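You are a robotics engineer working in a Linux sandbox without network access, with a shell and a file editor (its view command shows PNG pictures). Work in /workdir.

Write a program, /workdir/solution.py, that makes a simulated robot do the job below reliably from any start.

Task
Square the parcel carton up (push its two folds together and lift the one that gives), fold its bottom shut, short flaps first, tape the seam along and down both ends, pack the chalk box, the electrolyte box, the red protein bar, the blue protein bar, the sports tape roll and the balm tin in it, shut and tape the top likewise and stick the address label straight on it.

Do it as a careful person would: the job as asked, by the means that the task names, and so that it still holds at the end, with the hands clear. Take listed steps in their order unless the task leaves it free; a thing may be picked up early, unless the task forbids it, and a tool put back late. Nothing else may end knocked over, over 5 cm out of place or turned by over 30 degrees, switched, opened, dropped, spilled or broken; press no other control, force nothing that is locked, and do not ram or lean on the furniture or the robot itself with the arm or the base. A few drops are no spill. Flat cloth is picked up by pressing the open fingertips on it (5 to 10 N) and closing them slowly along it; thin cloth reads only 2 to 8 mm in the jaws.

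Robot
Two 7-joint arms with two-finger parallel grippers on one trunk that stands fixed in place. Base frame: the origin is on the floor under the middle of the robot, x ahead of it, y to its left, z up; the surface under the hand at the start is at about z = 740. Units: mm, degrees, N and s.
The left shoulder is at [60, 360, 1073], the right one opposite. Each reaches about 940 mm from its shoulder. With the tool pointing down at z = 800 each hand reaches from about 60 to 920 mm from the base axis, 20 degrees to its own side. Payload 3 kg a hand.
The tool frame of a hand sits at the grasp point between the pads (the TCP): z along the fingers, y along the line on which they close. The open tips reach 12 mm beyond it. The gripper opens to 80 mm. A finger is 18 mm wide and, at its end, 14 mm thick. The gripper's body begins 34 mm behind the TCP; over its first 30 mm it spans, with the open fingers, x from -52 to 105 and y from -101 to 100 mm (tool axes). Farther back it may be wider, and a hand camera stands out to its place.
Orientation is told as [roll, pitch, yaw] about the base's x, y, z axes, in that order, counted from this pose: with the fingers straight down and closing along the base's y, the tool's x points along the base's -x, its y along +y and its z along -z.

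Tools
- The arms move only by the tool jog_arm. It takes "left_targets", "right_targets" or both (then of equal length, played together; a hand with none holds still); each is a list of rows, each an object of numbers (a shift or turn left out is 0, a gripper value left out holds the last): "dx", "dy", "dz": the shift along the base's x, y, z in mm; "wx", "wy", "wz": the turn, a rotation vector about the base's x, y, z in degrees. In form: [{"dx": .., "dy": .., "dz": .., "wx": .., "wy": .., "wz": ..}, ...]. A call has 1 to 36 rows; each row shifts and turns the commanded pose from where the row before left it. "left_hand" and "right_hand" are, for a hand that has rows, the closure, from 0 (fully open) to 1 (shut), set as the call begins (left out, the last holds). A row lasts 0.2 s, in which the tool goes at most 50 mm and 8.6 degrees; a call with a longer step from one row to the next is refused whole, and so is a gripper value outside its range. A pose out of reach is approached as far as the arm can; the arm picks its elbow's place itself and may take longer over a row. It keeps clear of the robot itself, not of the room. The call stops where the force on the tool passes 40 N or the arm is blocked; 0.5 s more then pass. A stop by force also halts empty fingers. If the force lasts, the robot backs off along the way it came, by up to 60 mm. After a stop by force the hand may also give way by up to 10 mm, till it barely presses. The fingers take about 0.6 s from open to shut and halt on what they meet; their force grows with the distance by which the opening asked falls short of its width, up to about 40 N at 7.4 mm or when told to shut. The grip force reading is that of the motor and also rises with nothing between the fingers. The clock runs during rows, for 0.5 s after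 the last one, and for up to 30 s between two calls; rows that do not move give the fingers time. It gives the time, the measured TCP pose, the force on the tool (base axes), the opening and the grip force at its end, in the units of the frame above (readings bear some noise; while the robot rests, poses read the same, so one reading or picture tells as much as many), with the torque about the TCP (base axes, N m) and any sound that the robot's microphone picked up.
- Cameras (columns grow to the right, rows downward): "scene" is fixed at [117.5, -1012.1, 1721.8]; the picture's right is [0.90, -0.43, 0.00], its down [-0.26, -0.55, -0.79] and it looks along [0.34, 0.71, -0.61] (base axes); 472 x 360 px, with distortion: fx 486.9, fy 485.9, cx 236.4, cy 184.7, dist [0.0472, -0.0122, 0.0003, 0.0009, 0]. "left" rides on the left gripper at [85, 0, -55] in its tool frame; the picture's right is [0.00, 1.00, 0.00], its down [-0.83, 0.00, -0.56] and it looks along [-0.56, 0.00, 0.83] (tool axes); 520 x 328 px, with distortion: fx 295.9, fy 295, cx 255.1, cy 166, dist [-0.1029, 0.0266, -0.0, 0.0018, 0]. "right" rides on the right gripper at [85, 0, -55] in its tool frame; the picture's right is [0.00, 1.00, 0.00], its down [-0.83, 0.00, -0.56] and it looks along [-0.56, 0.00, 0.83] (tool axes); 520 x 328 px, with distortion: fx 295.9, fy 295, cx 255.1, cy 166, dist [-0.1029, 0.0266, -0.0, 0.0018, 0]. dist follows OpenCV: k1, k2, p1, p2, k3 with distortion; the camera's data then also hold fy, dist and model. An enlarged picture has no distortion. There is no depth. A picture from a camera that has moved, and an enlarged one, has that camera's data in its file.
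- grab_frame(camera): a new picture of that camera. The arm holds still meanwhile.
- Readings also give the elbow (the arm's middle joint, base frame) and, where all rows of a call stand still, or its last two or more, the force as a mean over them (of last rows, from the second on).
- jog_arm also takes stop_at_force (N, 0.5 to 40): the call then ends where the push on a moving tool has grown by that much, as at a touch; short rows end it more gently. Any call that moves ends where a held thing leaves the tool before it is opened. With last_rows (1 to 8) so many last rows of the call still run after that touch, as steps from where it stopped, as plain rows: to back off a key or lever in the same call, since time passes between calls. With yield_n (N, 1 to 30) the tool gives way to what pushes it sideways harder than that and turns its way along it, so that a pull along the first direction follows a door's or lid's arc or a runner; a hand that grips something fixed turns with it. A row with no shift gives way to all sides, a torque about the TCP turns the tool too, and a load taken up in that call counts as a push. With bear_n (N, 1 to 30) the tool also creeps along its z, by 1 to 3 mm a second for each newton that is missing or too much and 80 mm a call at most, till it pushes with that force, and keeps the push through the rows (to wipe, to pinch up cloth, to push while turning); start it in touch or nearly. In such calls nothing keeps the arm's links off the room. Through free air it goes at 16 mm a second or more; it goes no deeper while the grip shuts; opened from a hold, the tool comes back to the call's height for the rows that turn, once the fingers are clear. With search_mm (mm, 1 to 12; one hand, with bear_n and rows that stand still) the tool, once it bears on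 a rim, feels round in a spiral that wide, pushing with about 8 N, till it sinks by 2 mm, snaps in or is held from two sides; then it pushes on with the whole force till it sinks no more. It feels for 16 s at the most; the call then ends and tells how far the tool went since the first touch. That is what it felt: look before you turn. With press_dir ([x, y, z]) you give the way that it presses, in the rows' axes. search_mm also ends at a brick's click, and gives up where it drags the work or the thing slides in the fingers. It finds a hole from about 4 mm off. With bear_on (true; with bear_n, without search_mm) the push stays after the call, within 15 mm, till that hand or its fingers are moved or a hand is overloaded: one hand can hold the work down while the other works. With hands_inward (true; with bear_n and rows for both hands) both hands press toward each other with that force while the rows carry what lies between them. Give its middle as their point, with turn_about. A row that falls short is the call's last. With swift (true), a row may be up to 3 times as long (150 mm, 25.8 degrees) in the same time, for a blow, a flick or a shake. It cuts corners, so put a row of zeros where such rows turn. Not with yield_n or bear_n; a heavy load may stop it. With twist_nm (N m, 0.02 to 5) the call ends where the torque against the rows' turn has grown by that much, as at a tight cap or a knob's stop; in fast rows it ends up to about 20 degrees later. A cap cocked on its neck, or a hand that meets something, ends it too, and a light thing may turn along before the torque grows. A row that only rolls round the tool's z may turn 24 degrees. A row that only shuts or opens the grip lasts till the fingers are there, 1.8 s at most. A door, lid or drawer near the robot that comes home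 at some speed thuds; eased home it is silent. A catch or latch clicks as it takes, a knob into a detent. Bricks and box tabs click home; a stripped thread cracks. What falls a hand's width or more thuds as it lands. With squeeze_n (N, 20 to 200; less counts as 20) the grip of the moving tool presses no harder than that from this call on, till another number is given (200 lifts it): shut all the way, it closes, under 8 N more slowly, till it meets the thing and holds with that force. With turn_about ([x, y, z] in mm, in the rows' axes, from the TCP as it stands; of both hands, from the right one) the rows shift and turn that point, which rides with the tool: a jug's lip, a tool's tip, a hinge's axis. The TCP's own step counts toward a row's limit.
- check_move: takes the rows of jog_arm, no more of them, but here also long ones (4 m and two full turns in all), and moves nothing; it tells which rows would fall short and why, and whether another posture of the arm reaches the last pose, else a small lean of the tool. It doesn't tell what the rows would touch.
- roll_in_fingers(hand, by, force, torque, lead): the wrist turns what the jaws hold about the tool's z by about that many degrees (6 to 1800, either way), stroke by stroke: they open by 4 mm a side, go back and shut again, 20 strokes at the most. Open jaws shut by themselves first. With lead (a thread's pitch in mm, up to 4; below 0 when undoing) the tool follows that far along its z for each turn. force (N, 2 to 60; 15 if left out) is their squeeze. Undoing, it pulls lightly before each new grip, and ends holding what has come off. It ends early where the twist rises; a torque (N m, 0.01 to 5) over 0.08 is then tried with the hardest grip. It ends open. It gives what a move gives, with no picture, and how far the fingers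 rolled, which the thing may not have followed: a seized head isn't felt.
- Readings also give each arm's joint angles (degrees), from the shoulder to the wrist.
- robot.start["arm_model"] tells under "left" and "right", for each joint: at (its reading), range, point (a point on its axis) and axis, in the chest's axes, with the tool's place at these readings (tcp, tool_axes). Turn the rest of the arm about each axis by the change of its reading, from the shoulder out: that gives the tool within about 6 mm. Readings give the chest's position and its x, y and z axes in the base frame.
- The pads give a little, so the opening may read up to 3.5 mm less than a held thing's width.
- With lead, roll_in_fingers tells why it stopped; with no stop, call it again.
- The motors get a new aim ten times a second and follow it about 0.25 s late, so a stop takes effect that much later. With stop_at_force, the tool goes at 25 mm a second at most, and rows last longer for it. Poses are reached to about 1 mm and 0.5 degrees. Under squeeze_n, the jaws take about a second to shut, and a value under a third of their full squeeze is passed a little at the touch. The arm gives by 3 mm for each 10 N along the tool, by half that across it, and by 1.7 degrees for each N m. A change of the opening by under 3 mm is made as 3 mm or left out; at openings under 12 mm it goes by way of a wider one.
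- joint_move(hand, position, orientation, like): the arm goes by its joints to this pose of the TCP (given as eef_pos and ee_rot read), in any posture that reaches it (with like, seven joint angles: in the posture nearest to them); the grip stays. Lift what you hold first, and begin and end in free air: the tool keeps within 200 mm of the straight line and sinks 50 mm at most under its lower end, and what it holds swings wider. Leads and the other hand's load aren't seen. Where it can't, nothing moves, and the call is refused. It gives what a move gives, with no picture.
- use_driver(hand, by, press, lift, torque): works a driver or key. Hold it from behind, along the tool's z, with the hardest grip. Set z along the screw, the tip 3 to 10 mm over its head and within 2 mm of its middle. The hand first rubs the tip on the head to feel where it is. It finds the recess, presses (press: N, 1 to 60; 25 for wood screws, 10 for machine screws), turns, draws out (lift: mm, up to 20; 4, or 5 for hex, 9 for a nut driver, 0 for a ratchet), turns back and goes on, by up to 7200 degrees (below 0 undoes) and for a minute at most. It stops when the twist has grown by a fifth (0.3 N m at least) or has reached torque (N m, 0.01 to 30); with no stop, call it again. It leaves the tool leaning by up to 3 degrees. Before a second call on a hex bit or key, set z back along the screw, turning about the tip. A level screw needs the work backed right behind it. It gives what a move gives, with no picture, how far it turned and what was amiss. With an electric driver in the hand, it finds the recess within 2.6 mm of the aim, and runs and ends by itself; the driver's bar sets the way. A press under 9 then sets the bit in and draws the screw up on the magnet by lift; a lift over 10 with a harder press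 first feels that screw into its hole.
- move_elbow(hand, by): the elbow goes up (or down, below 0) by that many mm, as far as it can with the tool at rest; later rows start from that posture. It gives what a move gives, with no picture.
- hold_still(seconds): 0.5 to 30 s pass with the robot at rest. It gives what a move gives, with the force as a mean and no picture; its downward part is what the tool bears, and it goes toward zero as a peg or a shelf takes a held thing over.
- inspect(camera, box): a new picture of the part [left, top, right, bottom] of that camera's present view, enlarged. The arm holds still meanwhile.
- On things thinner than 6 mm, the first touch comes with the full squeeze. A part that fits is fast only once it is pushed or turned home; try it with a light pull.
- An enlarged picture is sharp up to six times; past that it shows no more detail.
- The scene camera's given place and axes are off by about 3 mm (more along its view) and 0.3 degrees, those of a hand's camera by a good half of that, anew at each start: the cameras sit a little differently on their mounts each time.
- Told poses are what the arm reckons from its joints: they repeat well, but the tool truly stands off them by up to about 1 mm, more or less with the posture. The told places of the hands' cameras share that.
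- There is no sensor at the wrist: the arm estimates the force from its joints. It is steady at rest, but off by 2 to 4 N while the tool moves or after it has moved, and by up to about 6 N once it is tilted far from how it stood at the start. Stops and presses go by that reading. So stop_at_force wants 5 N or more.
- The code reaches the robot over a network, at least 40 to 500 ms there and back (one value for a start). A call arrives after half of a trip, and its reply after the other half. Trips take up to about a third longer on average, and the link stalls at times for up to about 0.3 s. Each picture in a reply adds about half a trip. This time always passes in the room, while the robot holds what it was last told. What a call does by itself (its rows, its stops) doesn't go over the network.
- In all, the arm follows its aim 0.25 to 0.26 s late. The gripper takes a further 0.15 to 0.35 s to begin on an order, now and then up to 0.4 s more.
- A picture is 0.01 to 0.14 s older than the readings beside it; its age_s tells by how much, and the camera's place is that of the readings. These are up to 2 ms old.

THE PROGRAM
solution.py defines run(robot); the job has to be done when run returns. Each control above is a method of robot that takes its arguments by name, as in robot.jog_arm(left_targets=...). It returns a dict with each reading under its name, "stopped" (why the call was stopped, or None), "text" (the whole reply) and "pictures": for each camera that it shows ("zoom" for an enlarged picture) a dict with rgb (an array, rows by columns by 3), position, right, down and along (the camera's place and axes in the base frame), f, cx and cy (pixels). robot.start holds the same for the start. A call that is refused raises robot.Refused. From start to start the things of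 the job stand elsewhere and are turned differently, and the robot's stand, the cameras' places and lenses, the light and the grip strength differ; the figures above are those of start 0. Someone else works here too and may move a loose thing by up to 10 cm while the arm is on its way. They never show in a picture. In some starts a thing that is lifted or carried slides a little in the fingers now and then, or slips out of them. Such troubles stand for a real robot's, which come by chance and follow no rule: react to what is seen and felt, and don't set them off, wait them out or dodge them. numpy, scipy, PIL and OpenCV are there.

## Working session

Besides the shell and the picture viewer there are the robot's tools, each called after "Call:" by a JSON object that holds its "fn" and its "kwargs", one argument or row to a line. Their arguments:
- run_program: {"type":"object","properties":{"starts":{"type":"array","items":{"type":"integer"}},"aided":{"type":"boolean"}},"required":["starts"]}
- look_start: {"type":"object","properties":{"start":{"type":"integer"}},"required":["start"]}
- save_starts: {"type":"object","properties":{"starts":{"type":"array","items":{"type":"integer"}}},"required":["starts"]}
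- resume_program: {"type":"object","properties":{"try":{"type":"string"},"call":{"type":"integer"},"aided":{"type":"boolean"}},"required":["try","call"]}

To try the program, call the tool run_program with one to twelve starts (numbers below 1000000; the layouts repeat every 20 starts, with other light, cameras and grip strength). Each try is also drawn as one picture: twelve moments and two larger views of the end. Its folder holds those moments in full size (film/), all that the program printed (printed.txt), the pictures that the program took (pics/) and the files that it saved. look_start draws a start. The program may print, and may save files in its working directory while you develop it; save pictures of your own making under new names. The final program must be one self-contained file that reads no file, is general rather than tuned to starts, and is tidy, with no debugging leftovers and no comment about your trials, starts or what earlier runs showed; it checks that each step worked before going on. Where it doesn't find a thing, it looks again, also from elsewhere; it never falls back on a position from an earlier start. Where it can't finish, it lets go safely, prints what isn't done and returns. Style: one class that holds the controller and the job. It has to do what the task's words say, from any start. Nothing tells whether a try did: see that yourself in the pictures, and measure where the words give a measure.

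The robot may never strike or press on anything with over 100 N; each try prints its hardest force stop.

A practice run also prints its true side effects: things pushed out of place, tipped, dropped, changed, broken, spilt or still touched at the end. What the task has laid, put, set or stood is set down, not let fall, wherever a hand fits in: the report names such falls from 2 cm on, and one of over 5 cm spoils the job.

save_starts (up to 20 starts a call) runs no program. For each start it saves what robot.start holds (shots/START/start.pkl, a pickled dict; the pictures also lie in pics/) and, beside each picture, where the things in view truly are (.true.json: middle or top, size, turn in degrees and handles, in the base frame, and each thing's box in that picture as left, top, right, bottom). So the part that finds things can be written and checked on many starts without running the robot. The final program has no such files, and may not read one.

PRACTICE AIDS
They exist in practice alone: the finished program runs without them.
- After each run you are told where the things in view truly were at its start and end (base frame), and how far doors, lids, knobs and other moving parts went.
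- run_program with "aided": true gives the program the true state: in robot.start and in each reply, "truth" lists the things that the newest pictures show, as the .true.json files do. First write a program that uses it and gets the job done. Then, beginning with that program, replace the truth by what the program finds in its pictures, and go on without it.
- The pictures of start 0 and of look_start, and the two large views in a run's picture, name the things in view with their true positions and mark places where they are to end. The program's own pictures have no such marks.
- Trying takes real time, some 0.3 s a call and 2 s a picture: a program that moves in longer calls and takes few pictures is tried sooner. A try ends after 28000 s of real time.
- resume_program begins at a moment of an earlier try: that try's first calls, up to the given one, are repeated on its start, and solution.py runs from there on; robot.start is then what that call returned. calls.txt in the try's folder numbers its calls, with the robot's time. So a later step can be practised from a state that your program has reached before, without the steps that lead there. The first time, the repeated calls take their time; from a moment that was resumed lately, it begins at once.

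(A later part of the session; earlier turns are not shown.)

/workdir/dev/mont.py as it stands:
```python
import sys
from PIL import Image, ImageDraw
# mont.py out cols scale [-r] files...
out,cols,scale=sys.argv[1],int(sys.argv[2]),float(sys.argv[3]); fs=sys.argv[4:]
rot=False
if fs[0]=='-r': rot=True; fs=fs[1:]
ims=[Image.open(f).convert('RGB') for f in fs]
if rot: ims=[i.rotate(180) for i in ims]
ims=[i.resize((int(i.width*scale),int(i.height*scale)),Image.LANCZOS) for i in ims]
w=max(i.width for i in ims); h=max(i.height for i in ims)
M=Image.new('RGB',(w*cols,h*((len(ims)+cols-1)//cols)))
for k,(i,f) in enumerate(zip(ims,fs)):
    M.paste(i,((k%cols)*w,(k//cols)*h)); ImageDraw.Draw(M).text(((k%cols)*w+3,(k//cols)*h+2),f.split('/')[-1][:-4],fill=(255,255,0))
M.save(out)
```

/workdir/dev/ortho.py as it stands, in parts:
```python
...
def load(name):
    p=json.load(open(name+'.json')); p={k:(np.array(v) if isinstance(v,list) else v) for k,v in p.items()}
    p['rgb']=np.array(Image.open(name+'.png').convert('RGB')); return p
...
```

View /workdir/runs/093_start169/film.png

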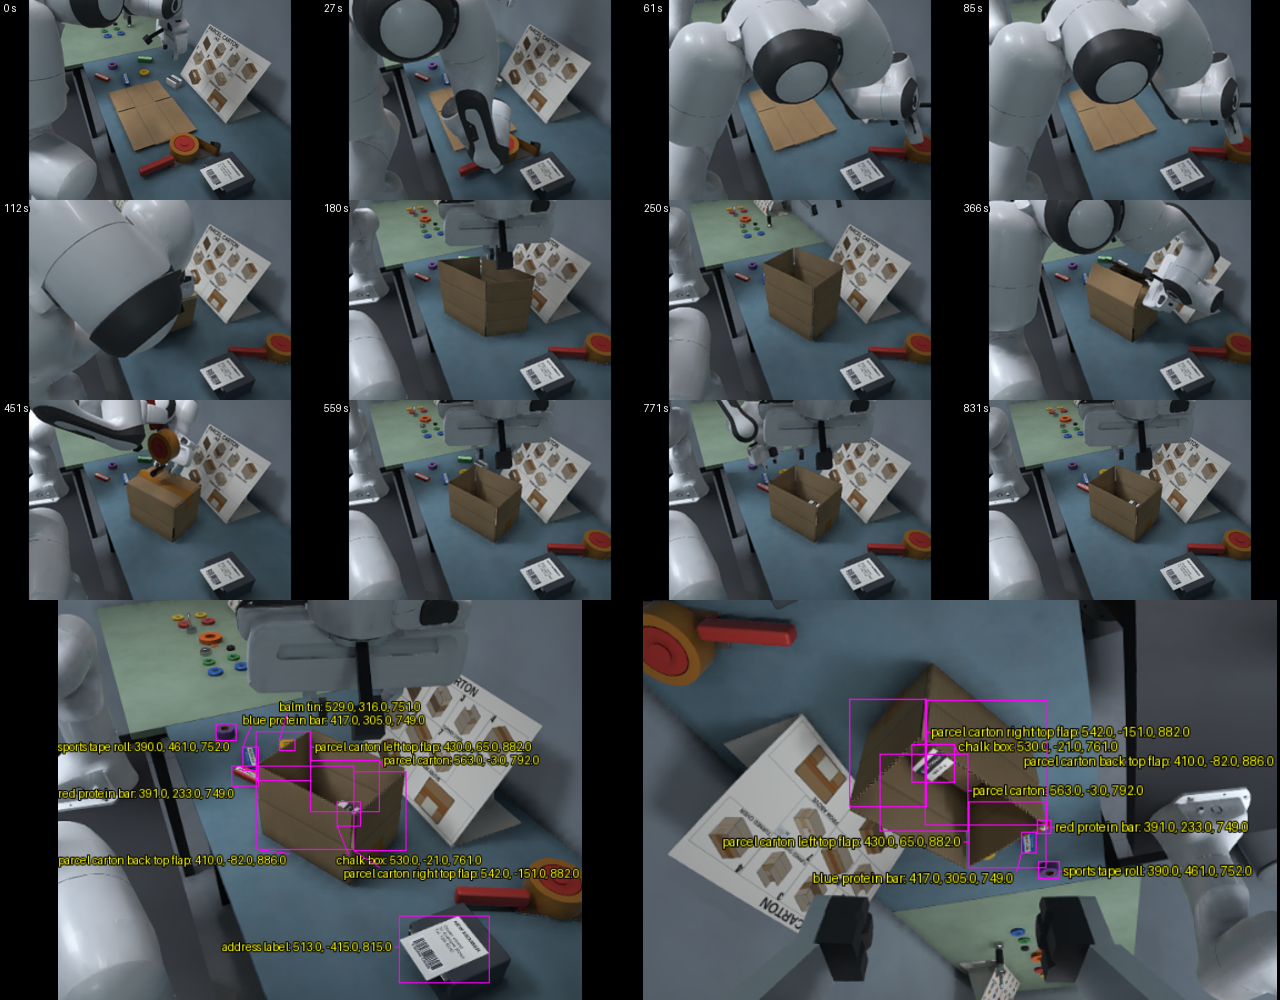

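View /workdir/runs/093_start160/film.png

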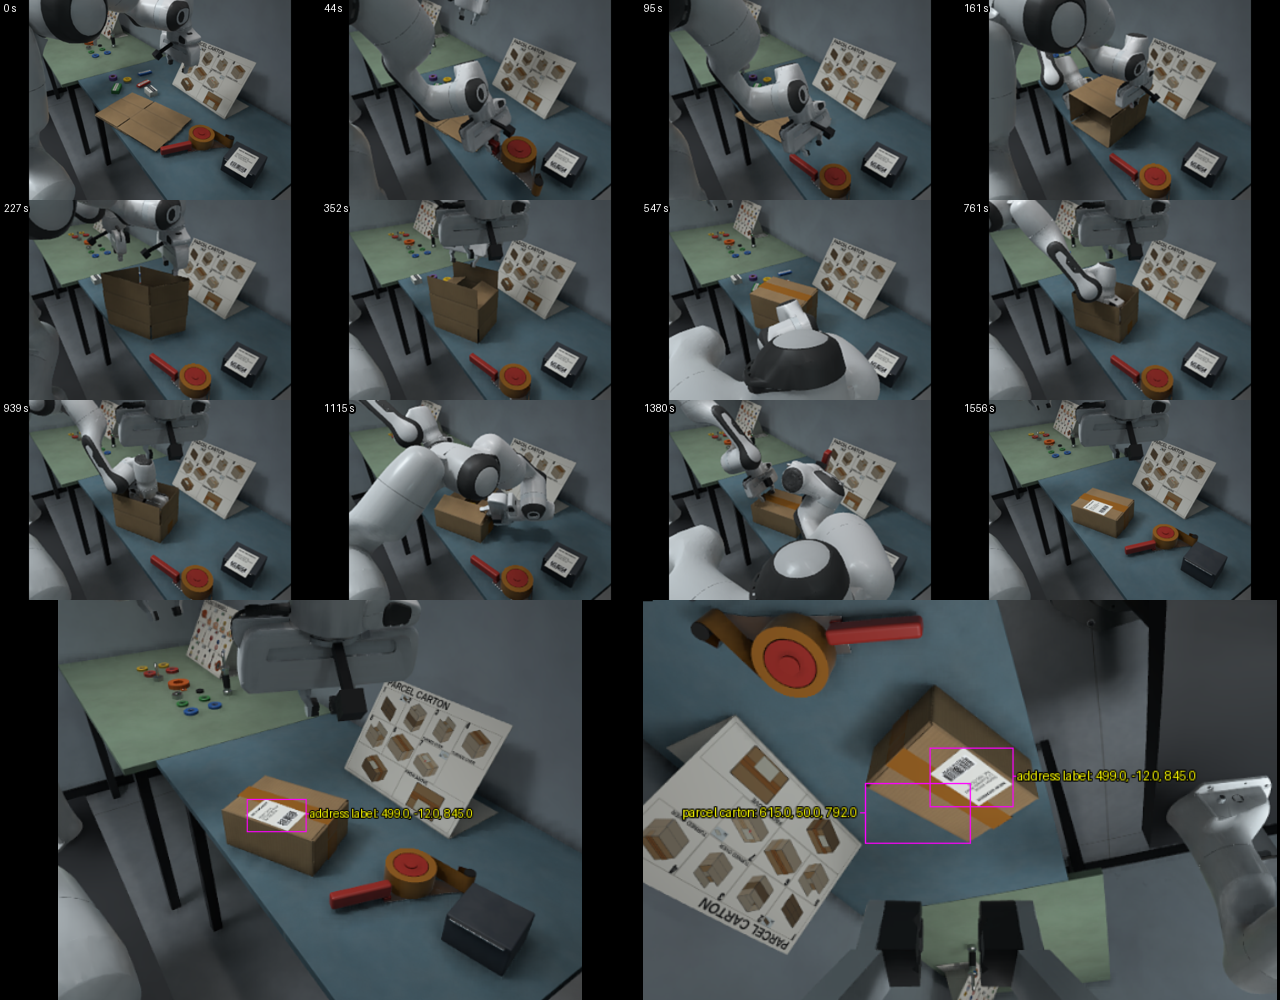

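```bash
cd /workdir && python3 dev/mont.py /tmp/m.png 2 1.3 runs/093_start169/pics/{475,479,486,489}_left.png && python3 - <<'E'
import json
for k in (475,479,486,489):
    j=json.load(open(f'/workdir/runs/093_start169/pics/{k}_left.json')); print(k,{a:j[a] for a in ('position','right','down','along')})
E
sed -n 310,400p runs/093_start169/calls.txt | awk '{printf "%s %s %s; ", $1,$2,substr($4,1,4)}'
```

```text
475 {'position': [404.4, 234.7, 1239.1], 'right': [0.002, 1.0, -0.0017], 'down': [0.9957, -0.0019, 0.0917], 'along': [0.0917, -0.0019, -0.9957]}
479 {'position': [362.0, 336.5, 985.5], 'right': [0.966, 0.2586, -0.0019], 'down': [0.2579, -0.9629, 0.0795], 'along': [0.0187, -0.0773, -0.9969]}
486 {'position': [381.8, 306.9, 921.9], 'right': [0.8723, 0.489, 0.001], 'down': [0.3375, -0.6035, 0.7224], 'along': [0.3539, -0.6298, -0.6915]}
489 {'position': [345.6, 319.0, 837.6], 'right': [0.8804, 0.4742, 0.0014], 'down': [0.3269, -0.6089, 0.7227], 'along': [0.3435, -0.6358, -0.6912]}
310 584.0 jog_; 311 585.2 jog_; 312 593.9 jog_; 313 595.6 jog_; 314 599.0 jog_; 315 600.2 jog_; 316 601.5 join; 317 602.3 jog_; 318 602.4 grab; 319 605.5 join; 320 607.1 jog_; 321 607.1 grab; 322 609.0 jog_; 323 611.5 join; 324 612.2 jog_; 325 612.3 grab; 326 613.2 jog_; 327 617.2 jog_; 328 617.3 grab; 329 619.8 jog_; 330 622.2 jog_; 331 623.7 jog_; 332 625.7 jog_; 333 628.5 join; 334 630.0 jog_; 335 630.1 grab; 336 630.3 grab; 337 631.3 jog_; 338 632.4 jog_; 339 641.4 jog_; 340 643.2 jog_; 341 646.7 jog_; 342 647.9 jog_; 343 652.7 join; 344 653.4 jog_; 345 653.5 grab; 346 655.6 join; 347 656.4 jog_; 348 656.5 grab; 349 658.8 jog_; 350 662.8 join; 351 663.6 jog_; 352 663.8 grab; 353 666.5 jog_; 354 667.8 jog_; 355 670.2 jog_; 356 677.9 jog_; 357 679.3 jog_; 358 680.4 jog_; 359 682.4 join; 360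 683.2 jog_; 361 683.2 grab; 362 685.4 jog_; 363 688.2 join; 364 689.0 jog_; 365 689.0 grab; 366 690.0 jog_; 367 694.3 jog_; 368 694.4 grab; 369 696.7 jog_; 370 698.2 jog_; 371 699.6 jog_; 372 701.5 jog_; 373 703.0 jog_; 374 703.8 jog_; 375 706.0 join; 376 706.7 jog_; 377 709.2 join; 378 710.1 jog_; 379 710.2 grab; 380 712.3 jog_; 381 716.2 join; 382 717.0 jog_; 383 717.1 grab; 384 720.5 jog_; 385 723.8 jog_; 386 727.6 jog_; 387 729.6 join; 388 730.4 jog_; 389 730.5 grab; 390 731.4 jog_; 391 735.7 jog_; 392 735.8 grab; 393 738.1 jog_; 394 739.5 jog_; 395 740.9 jog_; 396 742.7 jog_; 397 744.2 jog_; 398 745.0 jog_; 399 747.1 join; 400 747.9 jog_; 
```

View /tmp/m.png

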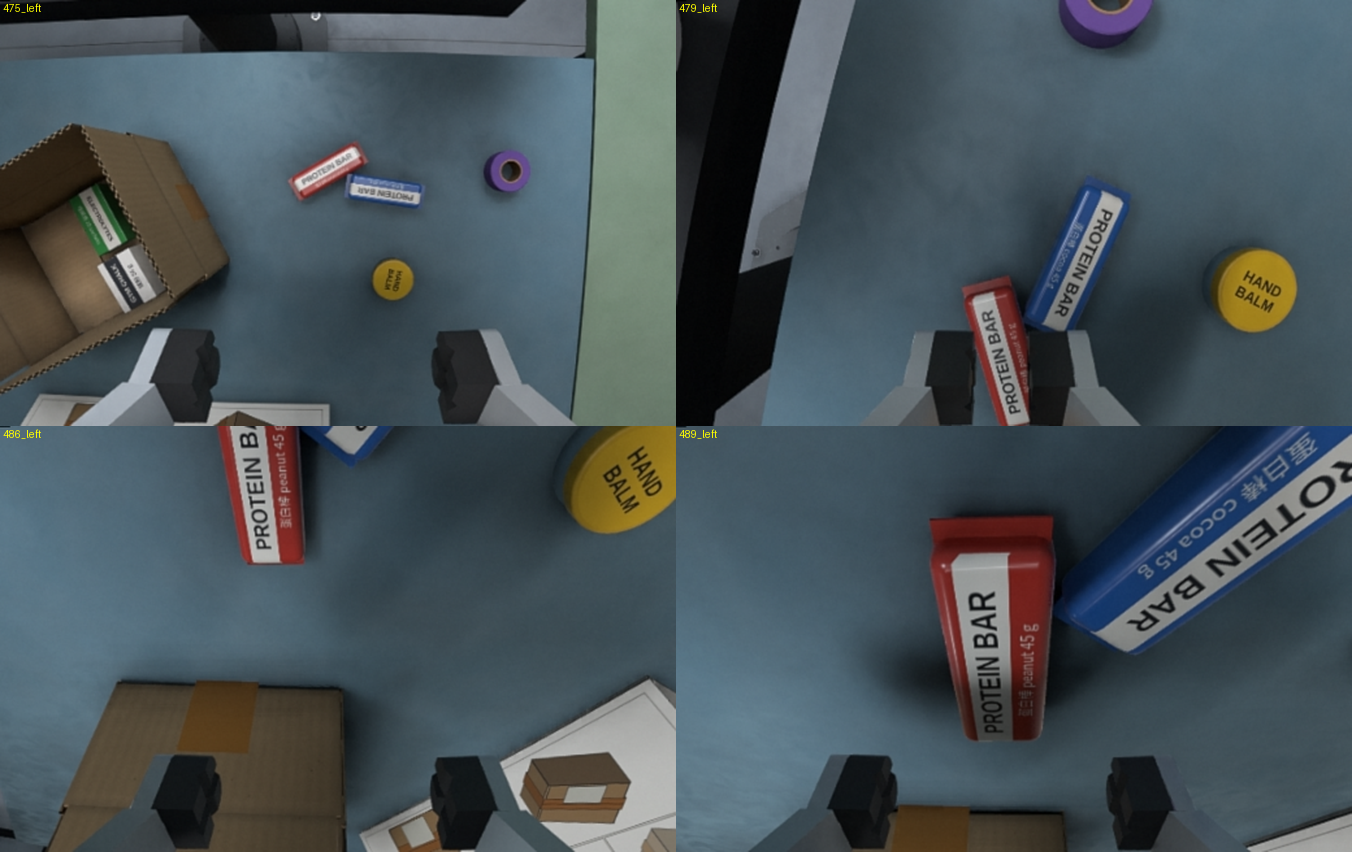

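```bash
cd /workdir && ls runs/093_start160/pics/*.png | tail -32 | xargs -n1 basename | tr '\n' ' '; python3 dev/mont.py /tmp/m.png 4 0.75 $(ls runs/093_start160/pics/*.png | tail -36 | head -24); awk '$2<200' runs/093_start167/calls.txt | awk '{printf "%s %s %s; ", $1,$2,substr($4,1,4)}' | tail -c 1500; ls runs/093_start167/pics/*.png | head -50 | xargs -n1 basename | tr '\n' ' '
```

```text
503_left.png 507_left.png 508_right.png 514_left.png 515_right.png 527_left.png 528_right.png 534_left.png 535_right.png 567_left.png 568_right.png 572_right.png 576_right.png 586_right.png 645_left.png 646_right.png 656_left.png 657_right.png 666_left.png 667_right.png 671_right.png 675_right.png 684_right.png 730_left.png 731_right.png 735_right.png 741_right.png 747_left.png 768_left.png 769_right.png 770_left.png 771_right.png .2 jog_; 11 16.4 join; 12 17.3 jog_; 13 17.4 grab; 14 18.7 jog_; 15 19.5 jog_; 16 24.1 jog_; 17 24.2 grab; 18 26.9 jog_; 19 29.3 jog_; 20 30.9 jog_; 21 33.0 jog_; 22 36.5 join; 23 39.0 join; 24 40.6 join; 25 41.5 jog_; 26 43.6 jog_; 27 46.0 jog_; 28 49.1 jog_; 29 50.6 jog_; 30 51.6 jog_; 31 53.8 jog_; 32 57.3 join; 33 58.1 jog_; 34 62.6 join; 35 63.4 jog_; 36 63.6 grab; 37 63.9 grab; 38 65.3 join; 39 66.1 jog_; 40 68.0 join; 41 69.6 jog_; 42 69.7 grab; 43 70.0 grab; 44 71.0 jog_; 45 71.8 jog_; 46 73.1 jog_; 47 74.5 jog_; 48 74.6 grab; 49 74.9 grab; 50 75.9 jog_; 51 76.7 jog_; 52 81.1 jog_; 53 83.1 jog_; 54 85.0 jog_; 55 86.8 jog_; 56 88.2 jog_; 57 90.0 jog_; 58 91.7 jog_; 59 95.4 join; 60 96.3 jog_; 61 98.3 join; 62 99.1 jog_; 63 100.8 jog_; 64 102.7 join; 65 103.5 jog_; 66 105.6 join; 67 106.4 jog_; 68 106.6 grab; 69 106.9 grab; 70 107.9 jog_; 71 108.8 jog_; 72 110.0 jog_; 73 111.2 jog_; 74 111.4 grab; 75 111.7 grab; 76 112.7 jog_; 77 113.5 jog_; 78 118.0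 jog_; 79 120.0 jog_; 80 120.8 jog_; 81 121.7 jog_; 82 128.1 jog_; 83 152.8 hold; 84 155.8 jog_; 85 158.8 jog_; 86 160.4 jog_; 87 162.2 join; 88 163.1 jog_; 89 165.0 join; 90 165.8 jog_; 91 166.0 grab; 92 166.3 grab; 93 169.2 jog_; 94 173.1 join; 95 174.0 jog_; 96 174.1 grab; 97 174.4 grab; 98 175.4 jog_; 99 176.9 jog_; 100 178.3 jog_; 101 180.7 jog_; 102 184.6 jog_; 103 188.4 jog_; 104 189.7 jog_; 105 191.9 jog_; 106 193.0 jog_; 107 194.0 jog_; 108 194.9 jog_; 109 197.4 join; 110 198.3 jog_; 111 198.4 grab; 112 198.7 grab; 000_left.png 000_right.png 000_scene.png 002_left.png 003_right.png 006_left.png 007_right.png 009_left.png 010_right.png 015_right.png 021_right.png 046_left.png 047_right.png 053_left.png 054_right.png 060_left.png 061_right.png 085_left.png 086_right.png 091_left.png 092_right.png 113_left.png 114_right.png 119_right.png 120_left.png 136_left.png 137_right.png 146_left.png 147_right.png 166_left.png 167_right.png 170_left.png 171_right.png 178_left.png 179_right.png 191_left.png 192_right.png 199_left.png 200_right.png 234_left.png 235_right.png 239_right.png 244_right.png 251_right.png 299_left.png 300_right.png 306_left.png 307_right.png 322_left.png 323_right.png 
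```

View /tmp/m.png

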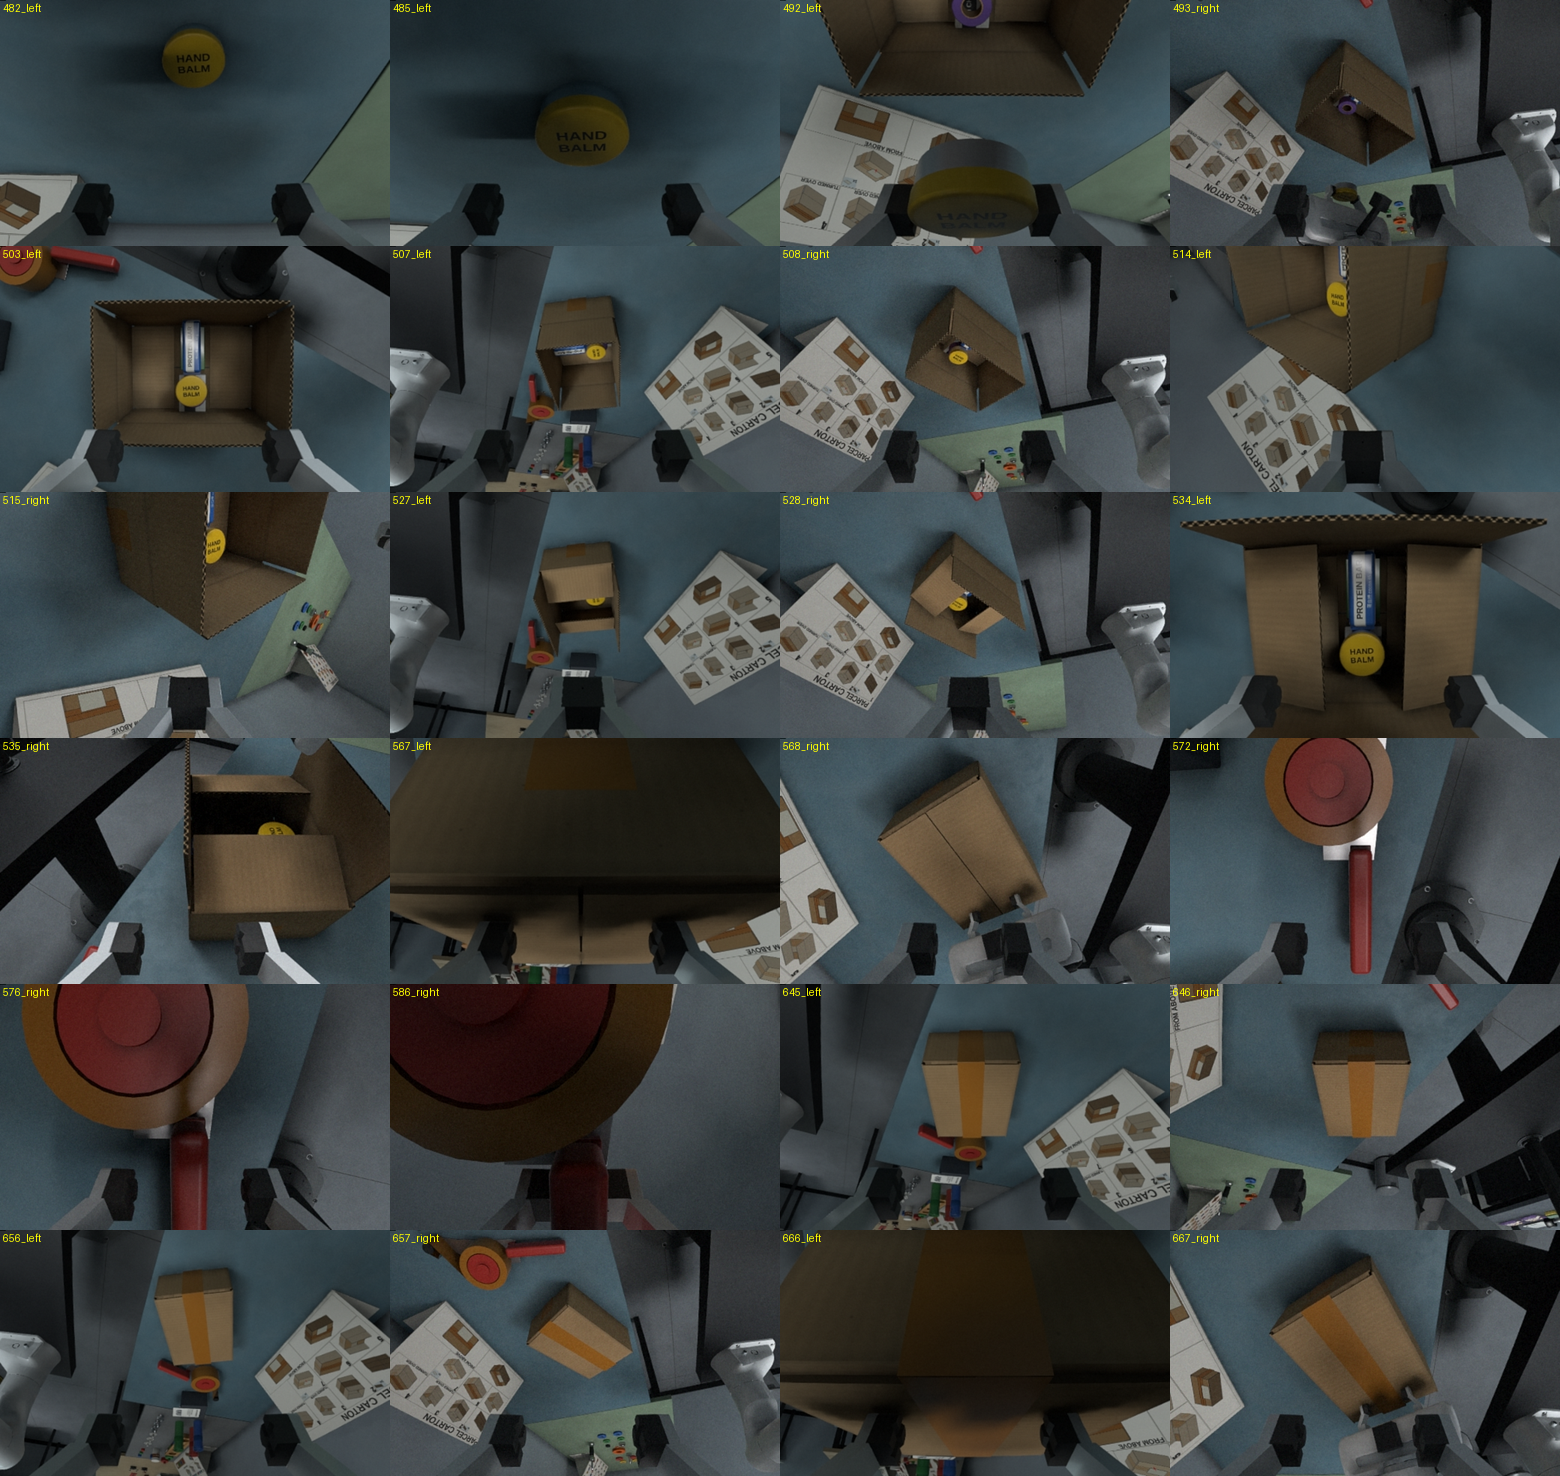

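```bash
cd /workdir && python3 - <<'E'
from PIL import Image
import numpy as np
ims=[]
for k in ('645_left','646_right','730_left','731_right'):
    im=np.array(Image.open(f'runs/093_start160/pics/{k}.png').convert('RGB')).astype(float)
    im=(255*(im[40:220,170:340]/160).clip(0,1)**0.6).astype(np.uint8)
    ims.append(np.array(Image.fromarray(im).resize((680,720),Image.BICUBIC)))
Image.fromarray(np.vstack([np.hstack(ims[:2]),np.hstack(ims[2:])])).resize((1020,1080)).save('/tmp/m.png')
E
cat dev/t_tape2.py; cat dev/base.py | head -40
```

```text
import sys; L=sys.argv[1:]; exec(open('/workdir/dev/fake.py').read().split("if __name__")[0])
ja=Fake.jog_arm
def j2(s,**k):
    if 'tape' in s.where() and 'right_targets' in k and s.verbose:
        rows=k['right_targets']
        for i in range(0,len(rows),3):
            r=ja(s,**{**k,'right_targets':rows[i:i+3]})
            print('   ',s.P['right'][0].round(),np.degrees(s.q['right']).round())
        return r
    return ja(s,**k)
Fake.jog_arm=j2; Fake.verbose=False
def tr(s,tag,cam=None):
    print(tag, np.degrees(s.robot.q['right']).round())
    s.robot.verbose = tag in ('cut',)
Dry.trace=tr
for i in map(int,L):
    r=Fake(i); b=Dry(r); r.b=b; b.i=i; b.notes=[]; b.force_site=None; b.out=[]
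    b.survey(); b.make_room()
    for top in (ON_LEGS,):
        b.expect(SHUT[top],at=(b.site,SEAM)); b.park(*HANDS); b.swing('left',[b.astride(top,130),b.astride(top,0)]); b.move(left=b.astride(top,0)); b.out=[]
        b.seal(top)
import numpy as np, cv2, json, os, time
from scipy.spatial.transform import Rotation as Rot
from PIL import Image
R0=np.diag([-1.,1.,-1.])
def rot(axis,deg):
    a=np.array({'x':[1,0,0],'y':[0,1,0],'z':[0,0,1]}[axis] if isinstance(axis,str) else axis,float)
    return Rot.from_rotvec(a/np.linalg.norm(a)*np.radians(deg)).as_matrix()
def rpy(r,p,y): return Rot.from_euler('xyz',[r,p,y],degrees=True).as_matrix()@R0
def to_rpy(R): return Rot.from_matrix(R@R0.T).as_euler('xyz',degrees=True)
def V(*a): return np.array(a,float)
def unit(v):
    v=np.array(v,float); return v/np.linalg.norm(v)
def frame(z,y):
    z=unit(z); y=np.array(y,float); y=unit(y-z*(y@z)); return np.column_stack([np.cross(y,z),y,z])
CAM_P=V(85,0,-55); CAM_A=unit([-0.56,0,0.83])
def log(*a):
    print(*a,file=open('log.txt','a'))
class B:
    cut=400
    def __init__(s,robot):
        s.r=robot; s.last=robot.start; s.n=0; s.cmd={h:(s.pos(h),s.ori(h)) for h in ('left','right')}
    def pos(s,h): return np.array(s.last[h+'_eef_pos'],float)
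    def ori(s,h): return rpy(*s.last[h+'_ee_rot'])
    def force(s,h): return np.array(s.last[h+'_wrist_force'],float)
    def rows(s,p,R,path):
        out=[]
        for q,Q in path:
            d=q-p; w=Rot.from_matrix(Q@R.T).as_rotvec(degrees=True)
            out.append(dict(dx=float(d[0]),dy=float(d[1]),dz=float(d[2]),wx=float(w[0]),wy=float(w[1]),wz=float(w[2])))
            p,R=q,Q
        return out
    def go(s,step=45,turn=8,grip=None,show=False,load=False,**kw):
        """left=[(p,R),...], right=[(p,R),...]"""
        ways={h:kw.pop(h) for h in ('left','right') if h in kw}
        ways={h:(w if isinstance(w,list) else [w]) for h,w in ways.items()}
        cur={h:s.cmd[h] if load else (s.pos(h),s.ori(h)) for h in ways}
        start=dict(cur); paths={h:[] for h in ways}
        for k in range(max(len(w) for w in ways.values())):
            n=1; seg={}
            for h,w in ways.items():
```

View /tmp/m.png

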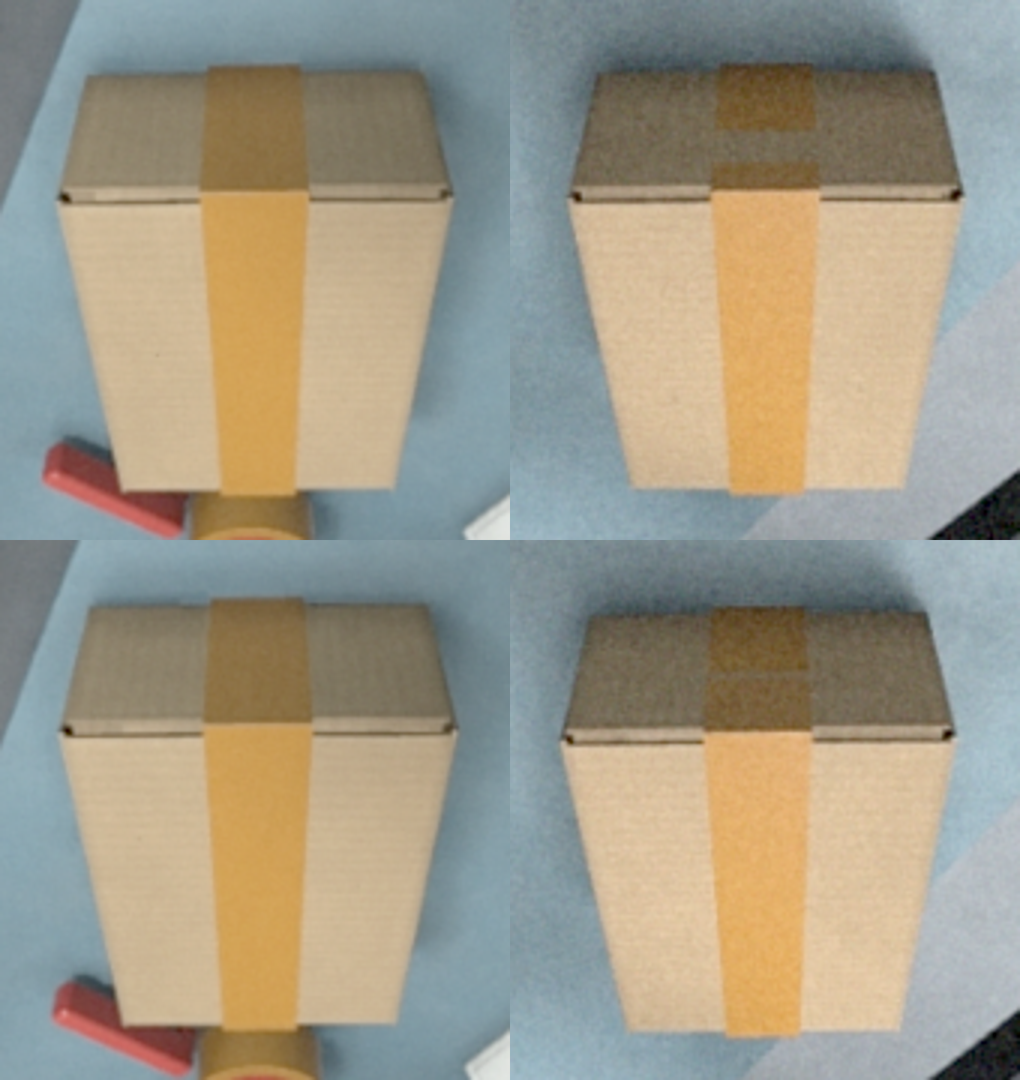

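```bash
cd /workdir && for d in runs/091_* runs/092_*; do grep -E "^[0-9]+ (inhand|wall|up) " $d/log.txt | sed -E 's/^[0-9]+ //; s/#[0-9]+ t[0-9]+.* R / R /; s/ m[0-9]+//' | paste - - - | sed "s/^/${d##*start} /" | cut -c1-220; done
```

```text
140 inhand 0.98 [-0.  -1.   0.3]  R [1,0,-3] o22.1	wall  R [3,-5,-4] o22.6 rip	up  R [4,-6,-1] o24.0 rip, rip
140 inhand 0.98 [ 0.3 -1.1  0.3]  R [0,2,-4] o22.1	wall  R [5,-6,-3] o22.8 rip	up  R [5,-6,1] o24.0 rip, rip
141 inhand 0.98 [ 0.5 -0.2 -0.1]  R [0,0,-2] o22.0	wall  R [3,-5,-3] o23.0 rip	up  R [3,-3,-1] o24.3 rip, rip
141 inhand 0.98 [ 1.6 -2.4 -0.8]  R [0,0,-4] o22.0	wall  R [3,-3,-5] o23.0 rip	up  R [2,-3,-1] o23.8 rip, rip
143 inhand 0.98 [ 0.9 -0.1 -0. ]  R [1,0,-6] o22.1	wall  R [4,-7,-3] o22.7 rip	up  R [4,-4,-1] o23.5 rip, rip
143 inhand 0.98 [ 0.5 -0.1  0.1]  R [0,0,-4] o22.1	wall  R [4,-3,-4] o22.7 rip	up  R [1,-4,0] o23.7 rip, rip
145 inhand 0.98 [10.2  2.9  1. ]  R [0,3,-4] o22.0	wall  R [2,-2,-2] o22.9 rip	up  R [0,-2,-1] o24.2 rip, rip
145 inhand 0.98 [5.  2.5 0.1]  R [0,2,-4] o22.0	wall  R [3,-3,-3] o22.8 rip	up  R [1,0,-3] o24.0 rip, rip
146 inhand 0.98 [ 1.1  0.3 -0.2]  R [0,2,0] o22.1	wall  R [2,-5,-2] o23.5 rip	up  R [1,-4,0] o24.8 rip
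146 inhand 0.98 [ 2.5  0.9 -0.5]  R [2,0,-3] o22.1	wall  R [3,-6,0] o23.5 rip	up  R [2,-6,-1] o24.8 rip
147 inhand 0.98 [0.7 0.6 0.4]  R [0,-2,-5] o22.1	wall  R [2,-7,-3] o22.6 rip	up  R [4,-9,-6] o24.2 rip, rip
147 inhand 0.98 [0.8 0.7 0.5]  R [0,-3,-4] o22.1	wall  R [4,-7,-4] o22.6 rip	up  R [6,-6,-5] o24.2 rip
147 inhand 0.98 [ 0.3  0.  -0. ]  R [1,-3,-5] o22.1	wall  R [4,-6,-4] o22.6 rip	up  R [5,-7,-3] o24.2 rip
147 inhand 0.99 [-0.4 -0.3  0.6]  R [0,-3,-4] o22.1	wall  R [4,-6,-2] o22.6 rip	up  R [4,-6,-4] o24.2 rip, rip
148 inhand 0.98 [0.4 1.  0.7]  R [-2,0,-5] o22.0	wall  R [1,-7,-3] o22.7 rip	up  R [1,-6,2] o23.3 rip, rip
148 inhand 0.98 [1.  0.  0.4]  R [-2,0,-2] o22.0	wall  R [1,-6,-3] o22.4 rip	up  R [2,-7,1] o23.3 rip, rip
149 inhand 0.98 [ 1.2  0.6 -0.2]  R [3,1,-2] o22.0	wall  R [6,-4,-3] o22.4 rip	up  R [5,-6,3] o23.1 rip, rip
151 inhand 0.98 [ 2.7  0.6 -0.9]  R [1,0,-5] o22.0	wall  R [2,-6,-3] o23.2 rip	up  R [3,-4,-2] o24.7 rip, rip
151 inhand 0.98 [ 2.6  0.6 -0.5]  R [1,0,-5] o22.0	wall  R [4,-2,-4] o23.2 rip	up  R [3,-3,0] o24.7 rip, rip
153 inhand 0.98 [-0.2  0.1  0.6]  R [2,-1,-2] o21.9	wall  R [5,-6,-2] o23.1 rip	up  R [4,-6,-3] o24.6 rip, rip
153 inhand 0.98 [-0.2  0.1  0.2]  R [2,-1,-4] o21.9	wall  R [4,-7,-2] o22.8 rip	up  R [6,-6,-2] o24.6 rip, rip
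154 inhand 0.98 [1.3 0.  0.1]  R [-2,1,-4] o22.0	wall  R [4,-8,-4] o22.6 rip	up  R [2,-5,0] o23.5 rip, rip
154 inhand 0.98 [ 1.  -0.1  0.3]  R [0,0,-4] o22.0	wall  R [4,-5,-3] o22.3 rip	up  R [4,-6,0] o23.2 rip, rip
155 inhand 0.98 [ 7.1  1.  -0.9]  R [-2,0,-6] o21.8	wall  R [0,-4,-4] o23.3 rip	up  R [1,-2,0] o24.8 rip, rip
155 inhand 0.98 [ 5.3  1.2 -0.3]  R [0,-2,-5] o21.8	wall  R [1,-4,-5] o23.7 rip	up  R [1,-4,-3] o24.8 rip, rip
143 inhand 0.98 [ 1.5  0.2 -0.2]  R [0,1,-6] o22.1	wall  R [4,-3,-6] o22.7 rip	up  R [2,-4,1] o23.7 rip, rip
143 inhand 0.98 [ 0.9  0.1 -0. ]  R [-1,2,-6] o22.1	wall  R [4,-4,-4] o22.7 rip	up  R [2,-6,0] o23.5 rip, rip
147 inhand 0.98 [ 0.1  0.2 -0.1]  R [1,-3,-4] o22.1	wall  R [3,-8,-5] o22.9 rip	up  R [4,-9,-4] o24.4 rip, rip
147 inhand 0.93 [ 4.9  1.6 -1.3]  R [2,-3,-5] o21.8	wall  R [4,-8,-4] o22.6	up  R [4,-7,-1] o23.9 rip, rip
147 inhand 0.98 [1.7 0.3 0.4]  R [1,-4,-5] o22.1	wall  R [3,-8,-3] o23.1 rip	up  R [3,-9,-4] o24.7 rip, rip
147 inhand 0.98 [0.3 0.2 0.7]  R [1,-3,-4] o22.1	wall  R [4,-8,-4] o22.9 rip	up  R [4,-9,-5] o24.7 rip, rip
149 inhand 0.98 [ 1.2  0.5 -0.1]  R [3,2,-3] o22.0	wall  R [6,-5,-3] o22.7 rip	up  R [6,-4,4] o23.8 rip, rip
149 inhand 0.98 [ 0.6  0.4 -0.2]  R [3,1,-4] o22.0	wall  R [6,-5,-2] o22.4 rip	up  R [8,-4,1] o23.5 rip, rip
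153 inhand 0.98 [-0.2 -0.2  0.1]  R [2,0,-3] o21.9	wall  R [6,-4,-3] o23.1 rip	up  R [5,-6,0] o24.6 rip, rip
153 inhand 0.98 [-0.1  0.3 -0. ]  R [2,-1,-3] o21.9	wall  R [6,-4,-3] o22.8 rip	up  R [5,-7,1] o24.3 rip, rip
156 inhand 0.98 [0.1 0.3 0.3]  R [-3,-2,-2] o22.0	wall  R [-1,-7,-4] o23.0 rip	up  R [-1,-7,2] o24.2 rip, rip
156 inhand 0.98 [0.6 0.3 0. ]  R [-1,-1,-4] o22.0	wall  R [-2,-5,-2] o22.8 rip	up  R [1,-7,1] o24.2 rip, rip
159 inhand 0.98 [0.3 0.  0.6]  R [2,-2,-4] o22.0	wall  R [4,-8,-5] o22.8 rip	up  R [4,-8,1] o23.6 rip, rip
159 inhand 0.98 [0.4 0.6 0.4]  R [1,-2,-3] o22.0	wall  R [6,-8,-3] o22.7 rip	up  R [5,-9,2] o23.6 rip, rip
```

```bash
cd /workdir && python3 dev/mont.py /tmp/m.png 4 0.75 runs/093_start167/pics/{046_left,047_right,053_left,054_right,060_left,061_right,085_left,086_right,091_left,092_right}.png; python3 - <<'E'
import json
for k in ('060_left','091_left','061_right','092_right'):
    j=json.load(open(f'/workdir/runs/093_start167/pics/{k}.json')); print(k,{a:j[a] for a in ('position','right')})
E
grep -rh "heard" runs/06*/printed.txt runs/06*/log.txt 2>/dev/null | sort | uniq -c | sort -rn | head -5; grep -n heard dev/base.py
```

```text
060_left {'position': [441.4, 364.6, 852.6], 'right': [0.9999, -0.0077, 0.0026]}
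091_left {'position': [441.7, 364.7, 852.6], 'right': [0.9999, -0.0146, -0.0035]}
061_right {'position': [434.0, -193.9, 853.8], 'right': [-1.0, 0.0122, 0.0041]}
092_right {'position': [433.0, -195.0, 855.2], 'right': [-0.9999, 0.0155, 0.0016]}
      1 x t330 [436, -50, 876] -64.0 90 fbf=90 kbf=90 kw=90 lbf=90 lw=90 rbf=90 L [0,-2,4] o66.0 m55 R [1,-2,0] T[0.24,0.12,0.16] o22.0 m31 heard: rip
      1 x t328 [435, -51, 876] -64.0 90 fbf=90 ftf=1 kbf=90 lbf=90 lw=90 rbf=90 rw=90 L [-1,1,6] o65.8 m65 R [1,-2,0] T[0.48,0.21,0.08] o22.0 m30 heard: rip
      1 up t311 [434, -50, 877] -64.0 90 fbf=90 ftf=1 kbf=90 lbf=90 lw=90 rbf=90 rw=90 L [-1,0,15] o65.1 m28 R [3,-6,-6] T[-0.41,-0.44,0.1] o22.0 m29 heard: rip, rip
      1 top t318 [434, -51, 876] -64.0 90 fbf=90 ftf=1 kbf=90 lbf=90 lw=90 rbf=90 rw=90 L [0,-1,15] o65.1 m28 R [1,-3,2] T[0.51,0.24,0.25] o22.0 m30 heard: rip, rip
      1 end t332 [435, -50, 876] -64.0 90 fbf=90 kbf=90 lbf=90 lw=90 rbf=90 rw=90 L [-4,3,23] o66.0 m55 R [1,0,2] T[-0.15,0.1,0.17] o22.0 m48 heard: rip, rip, rip
```

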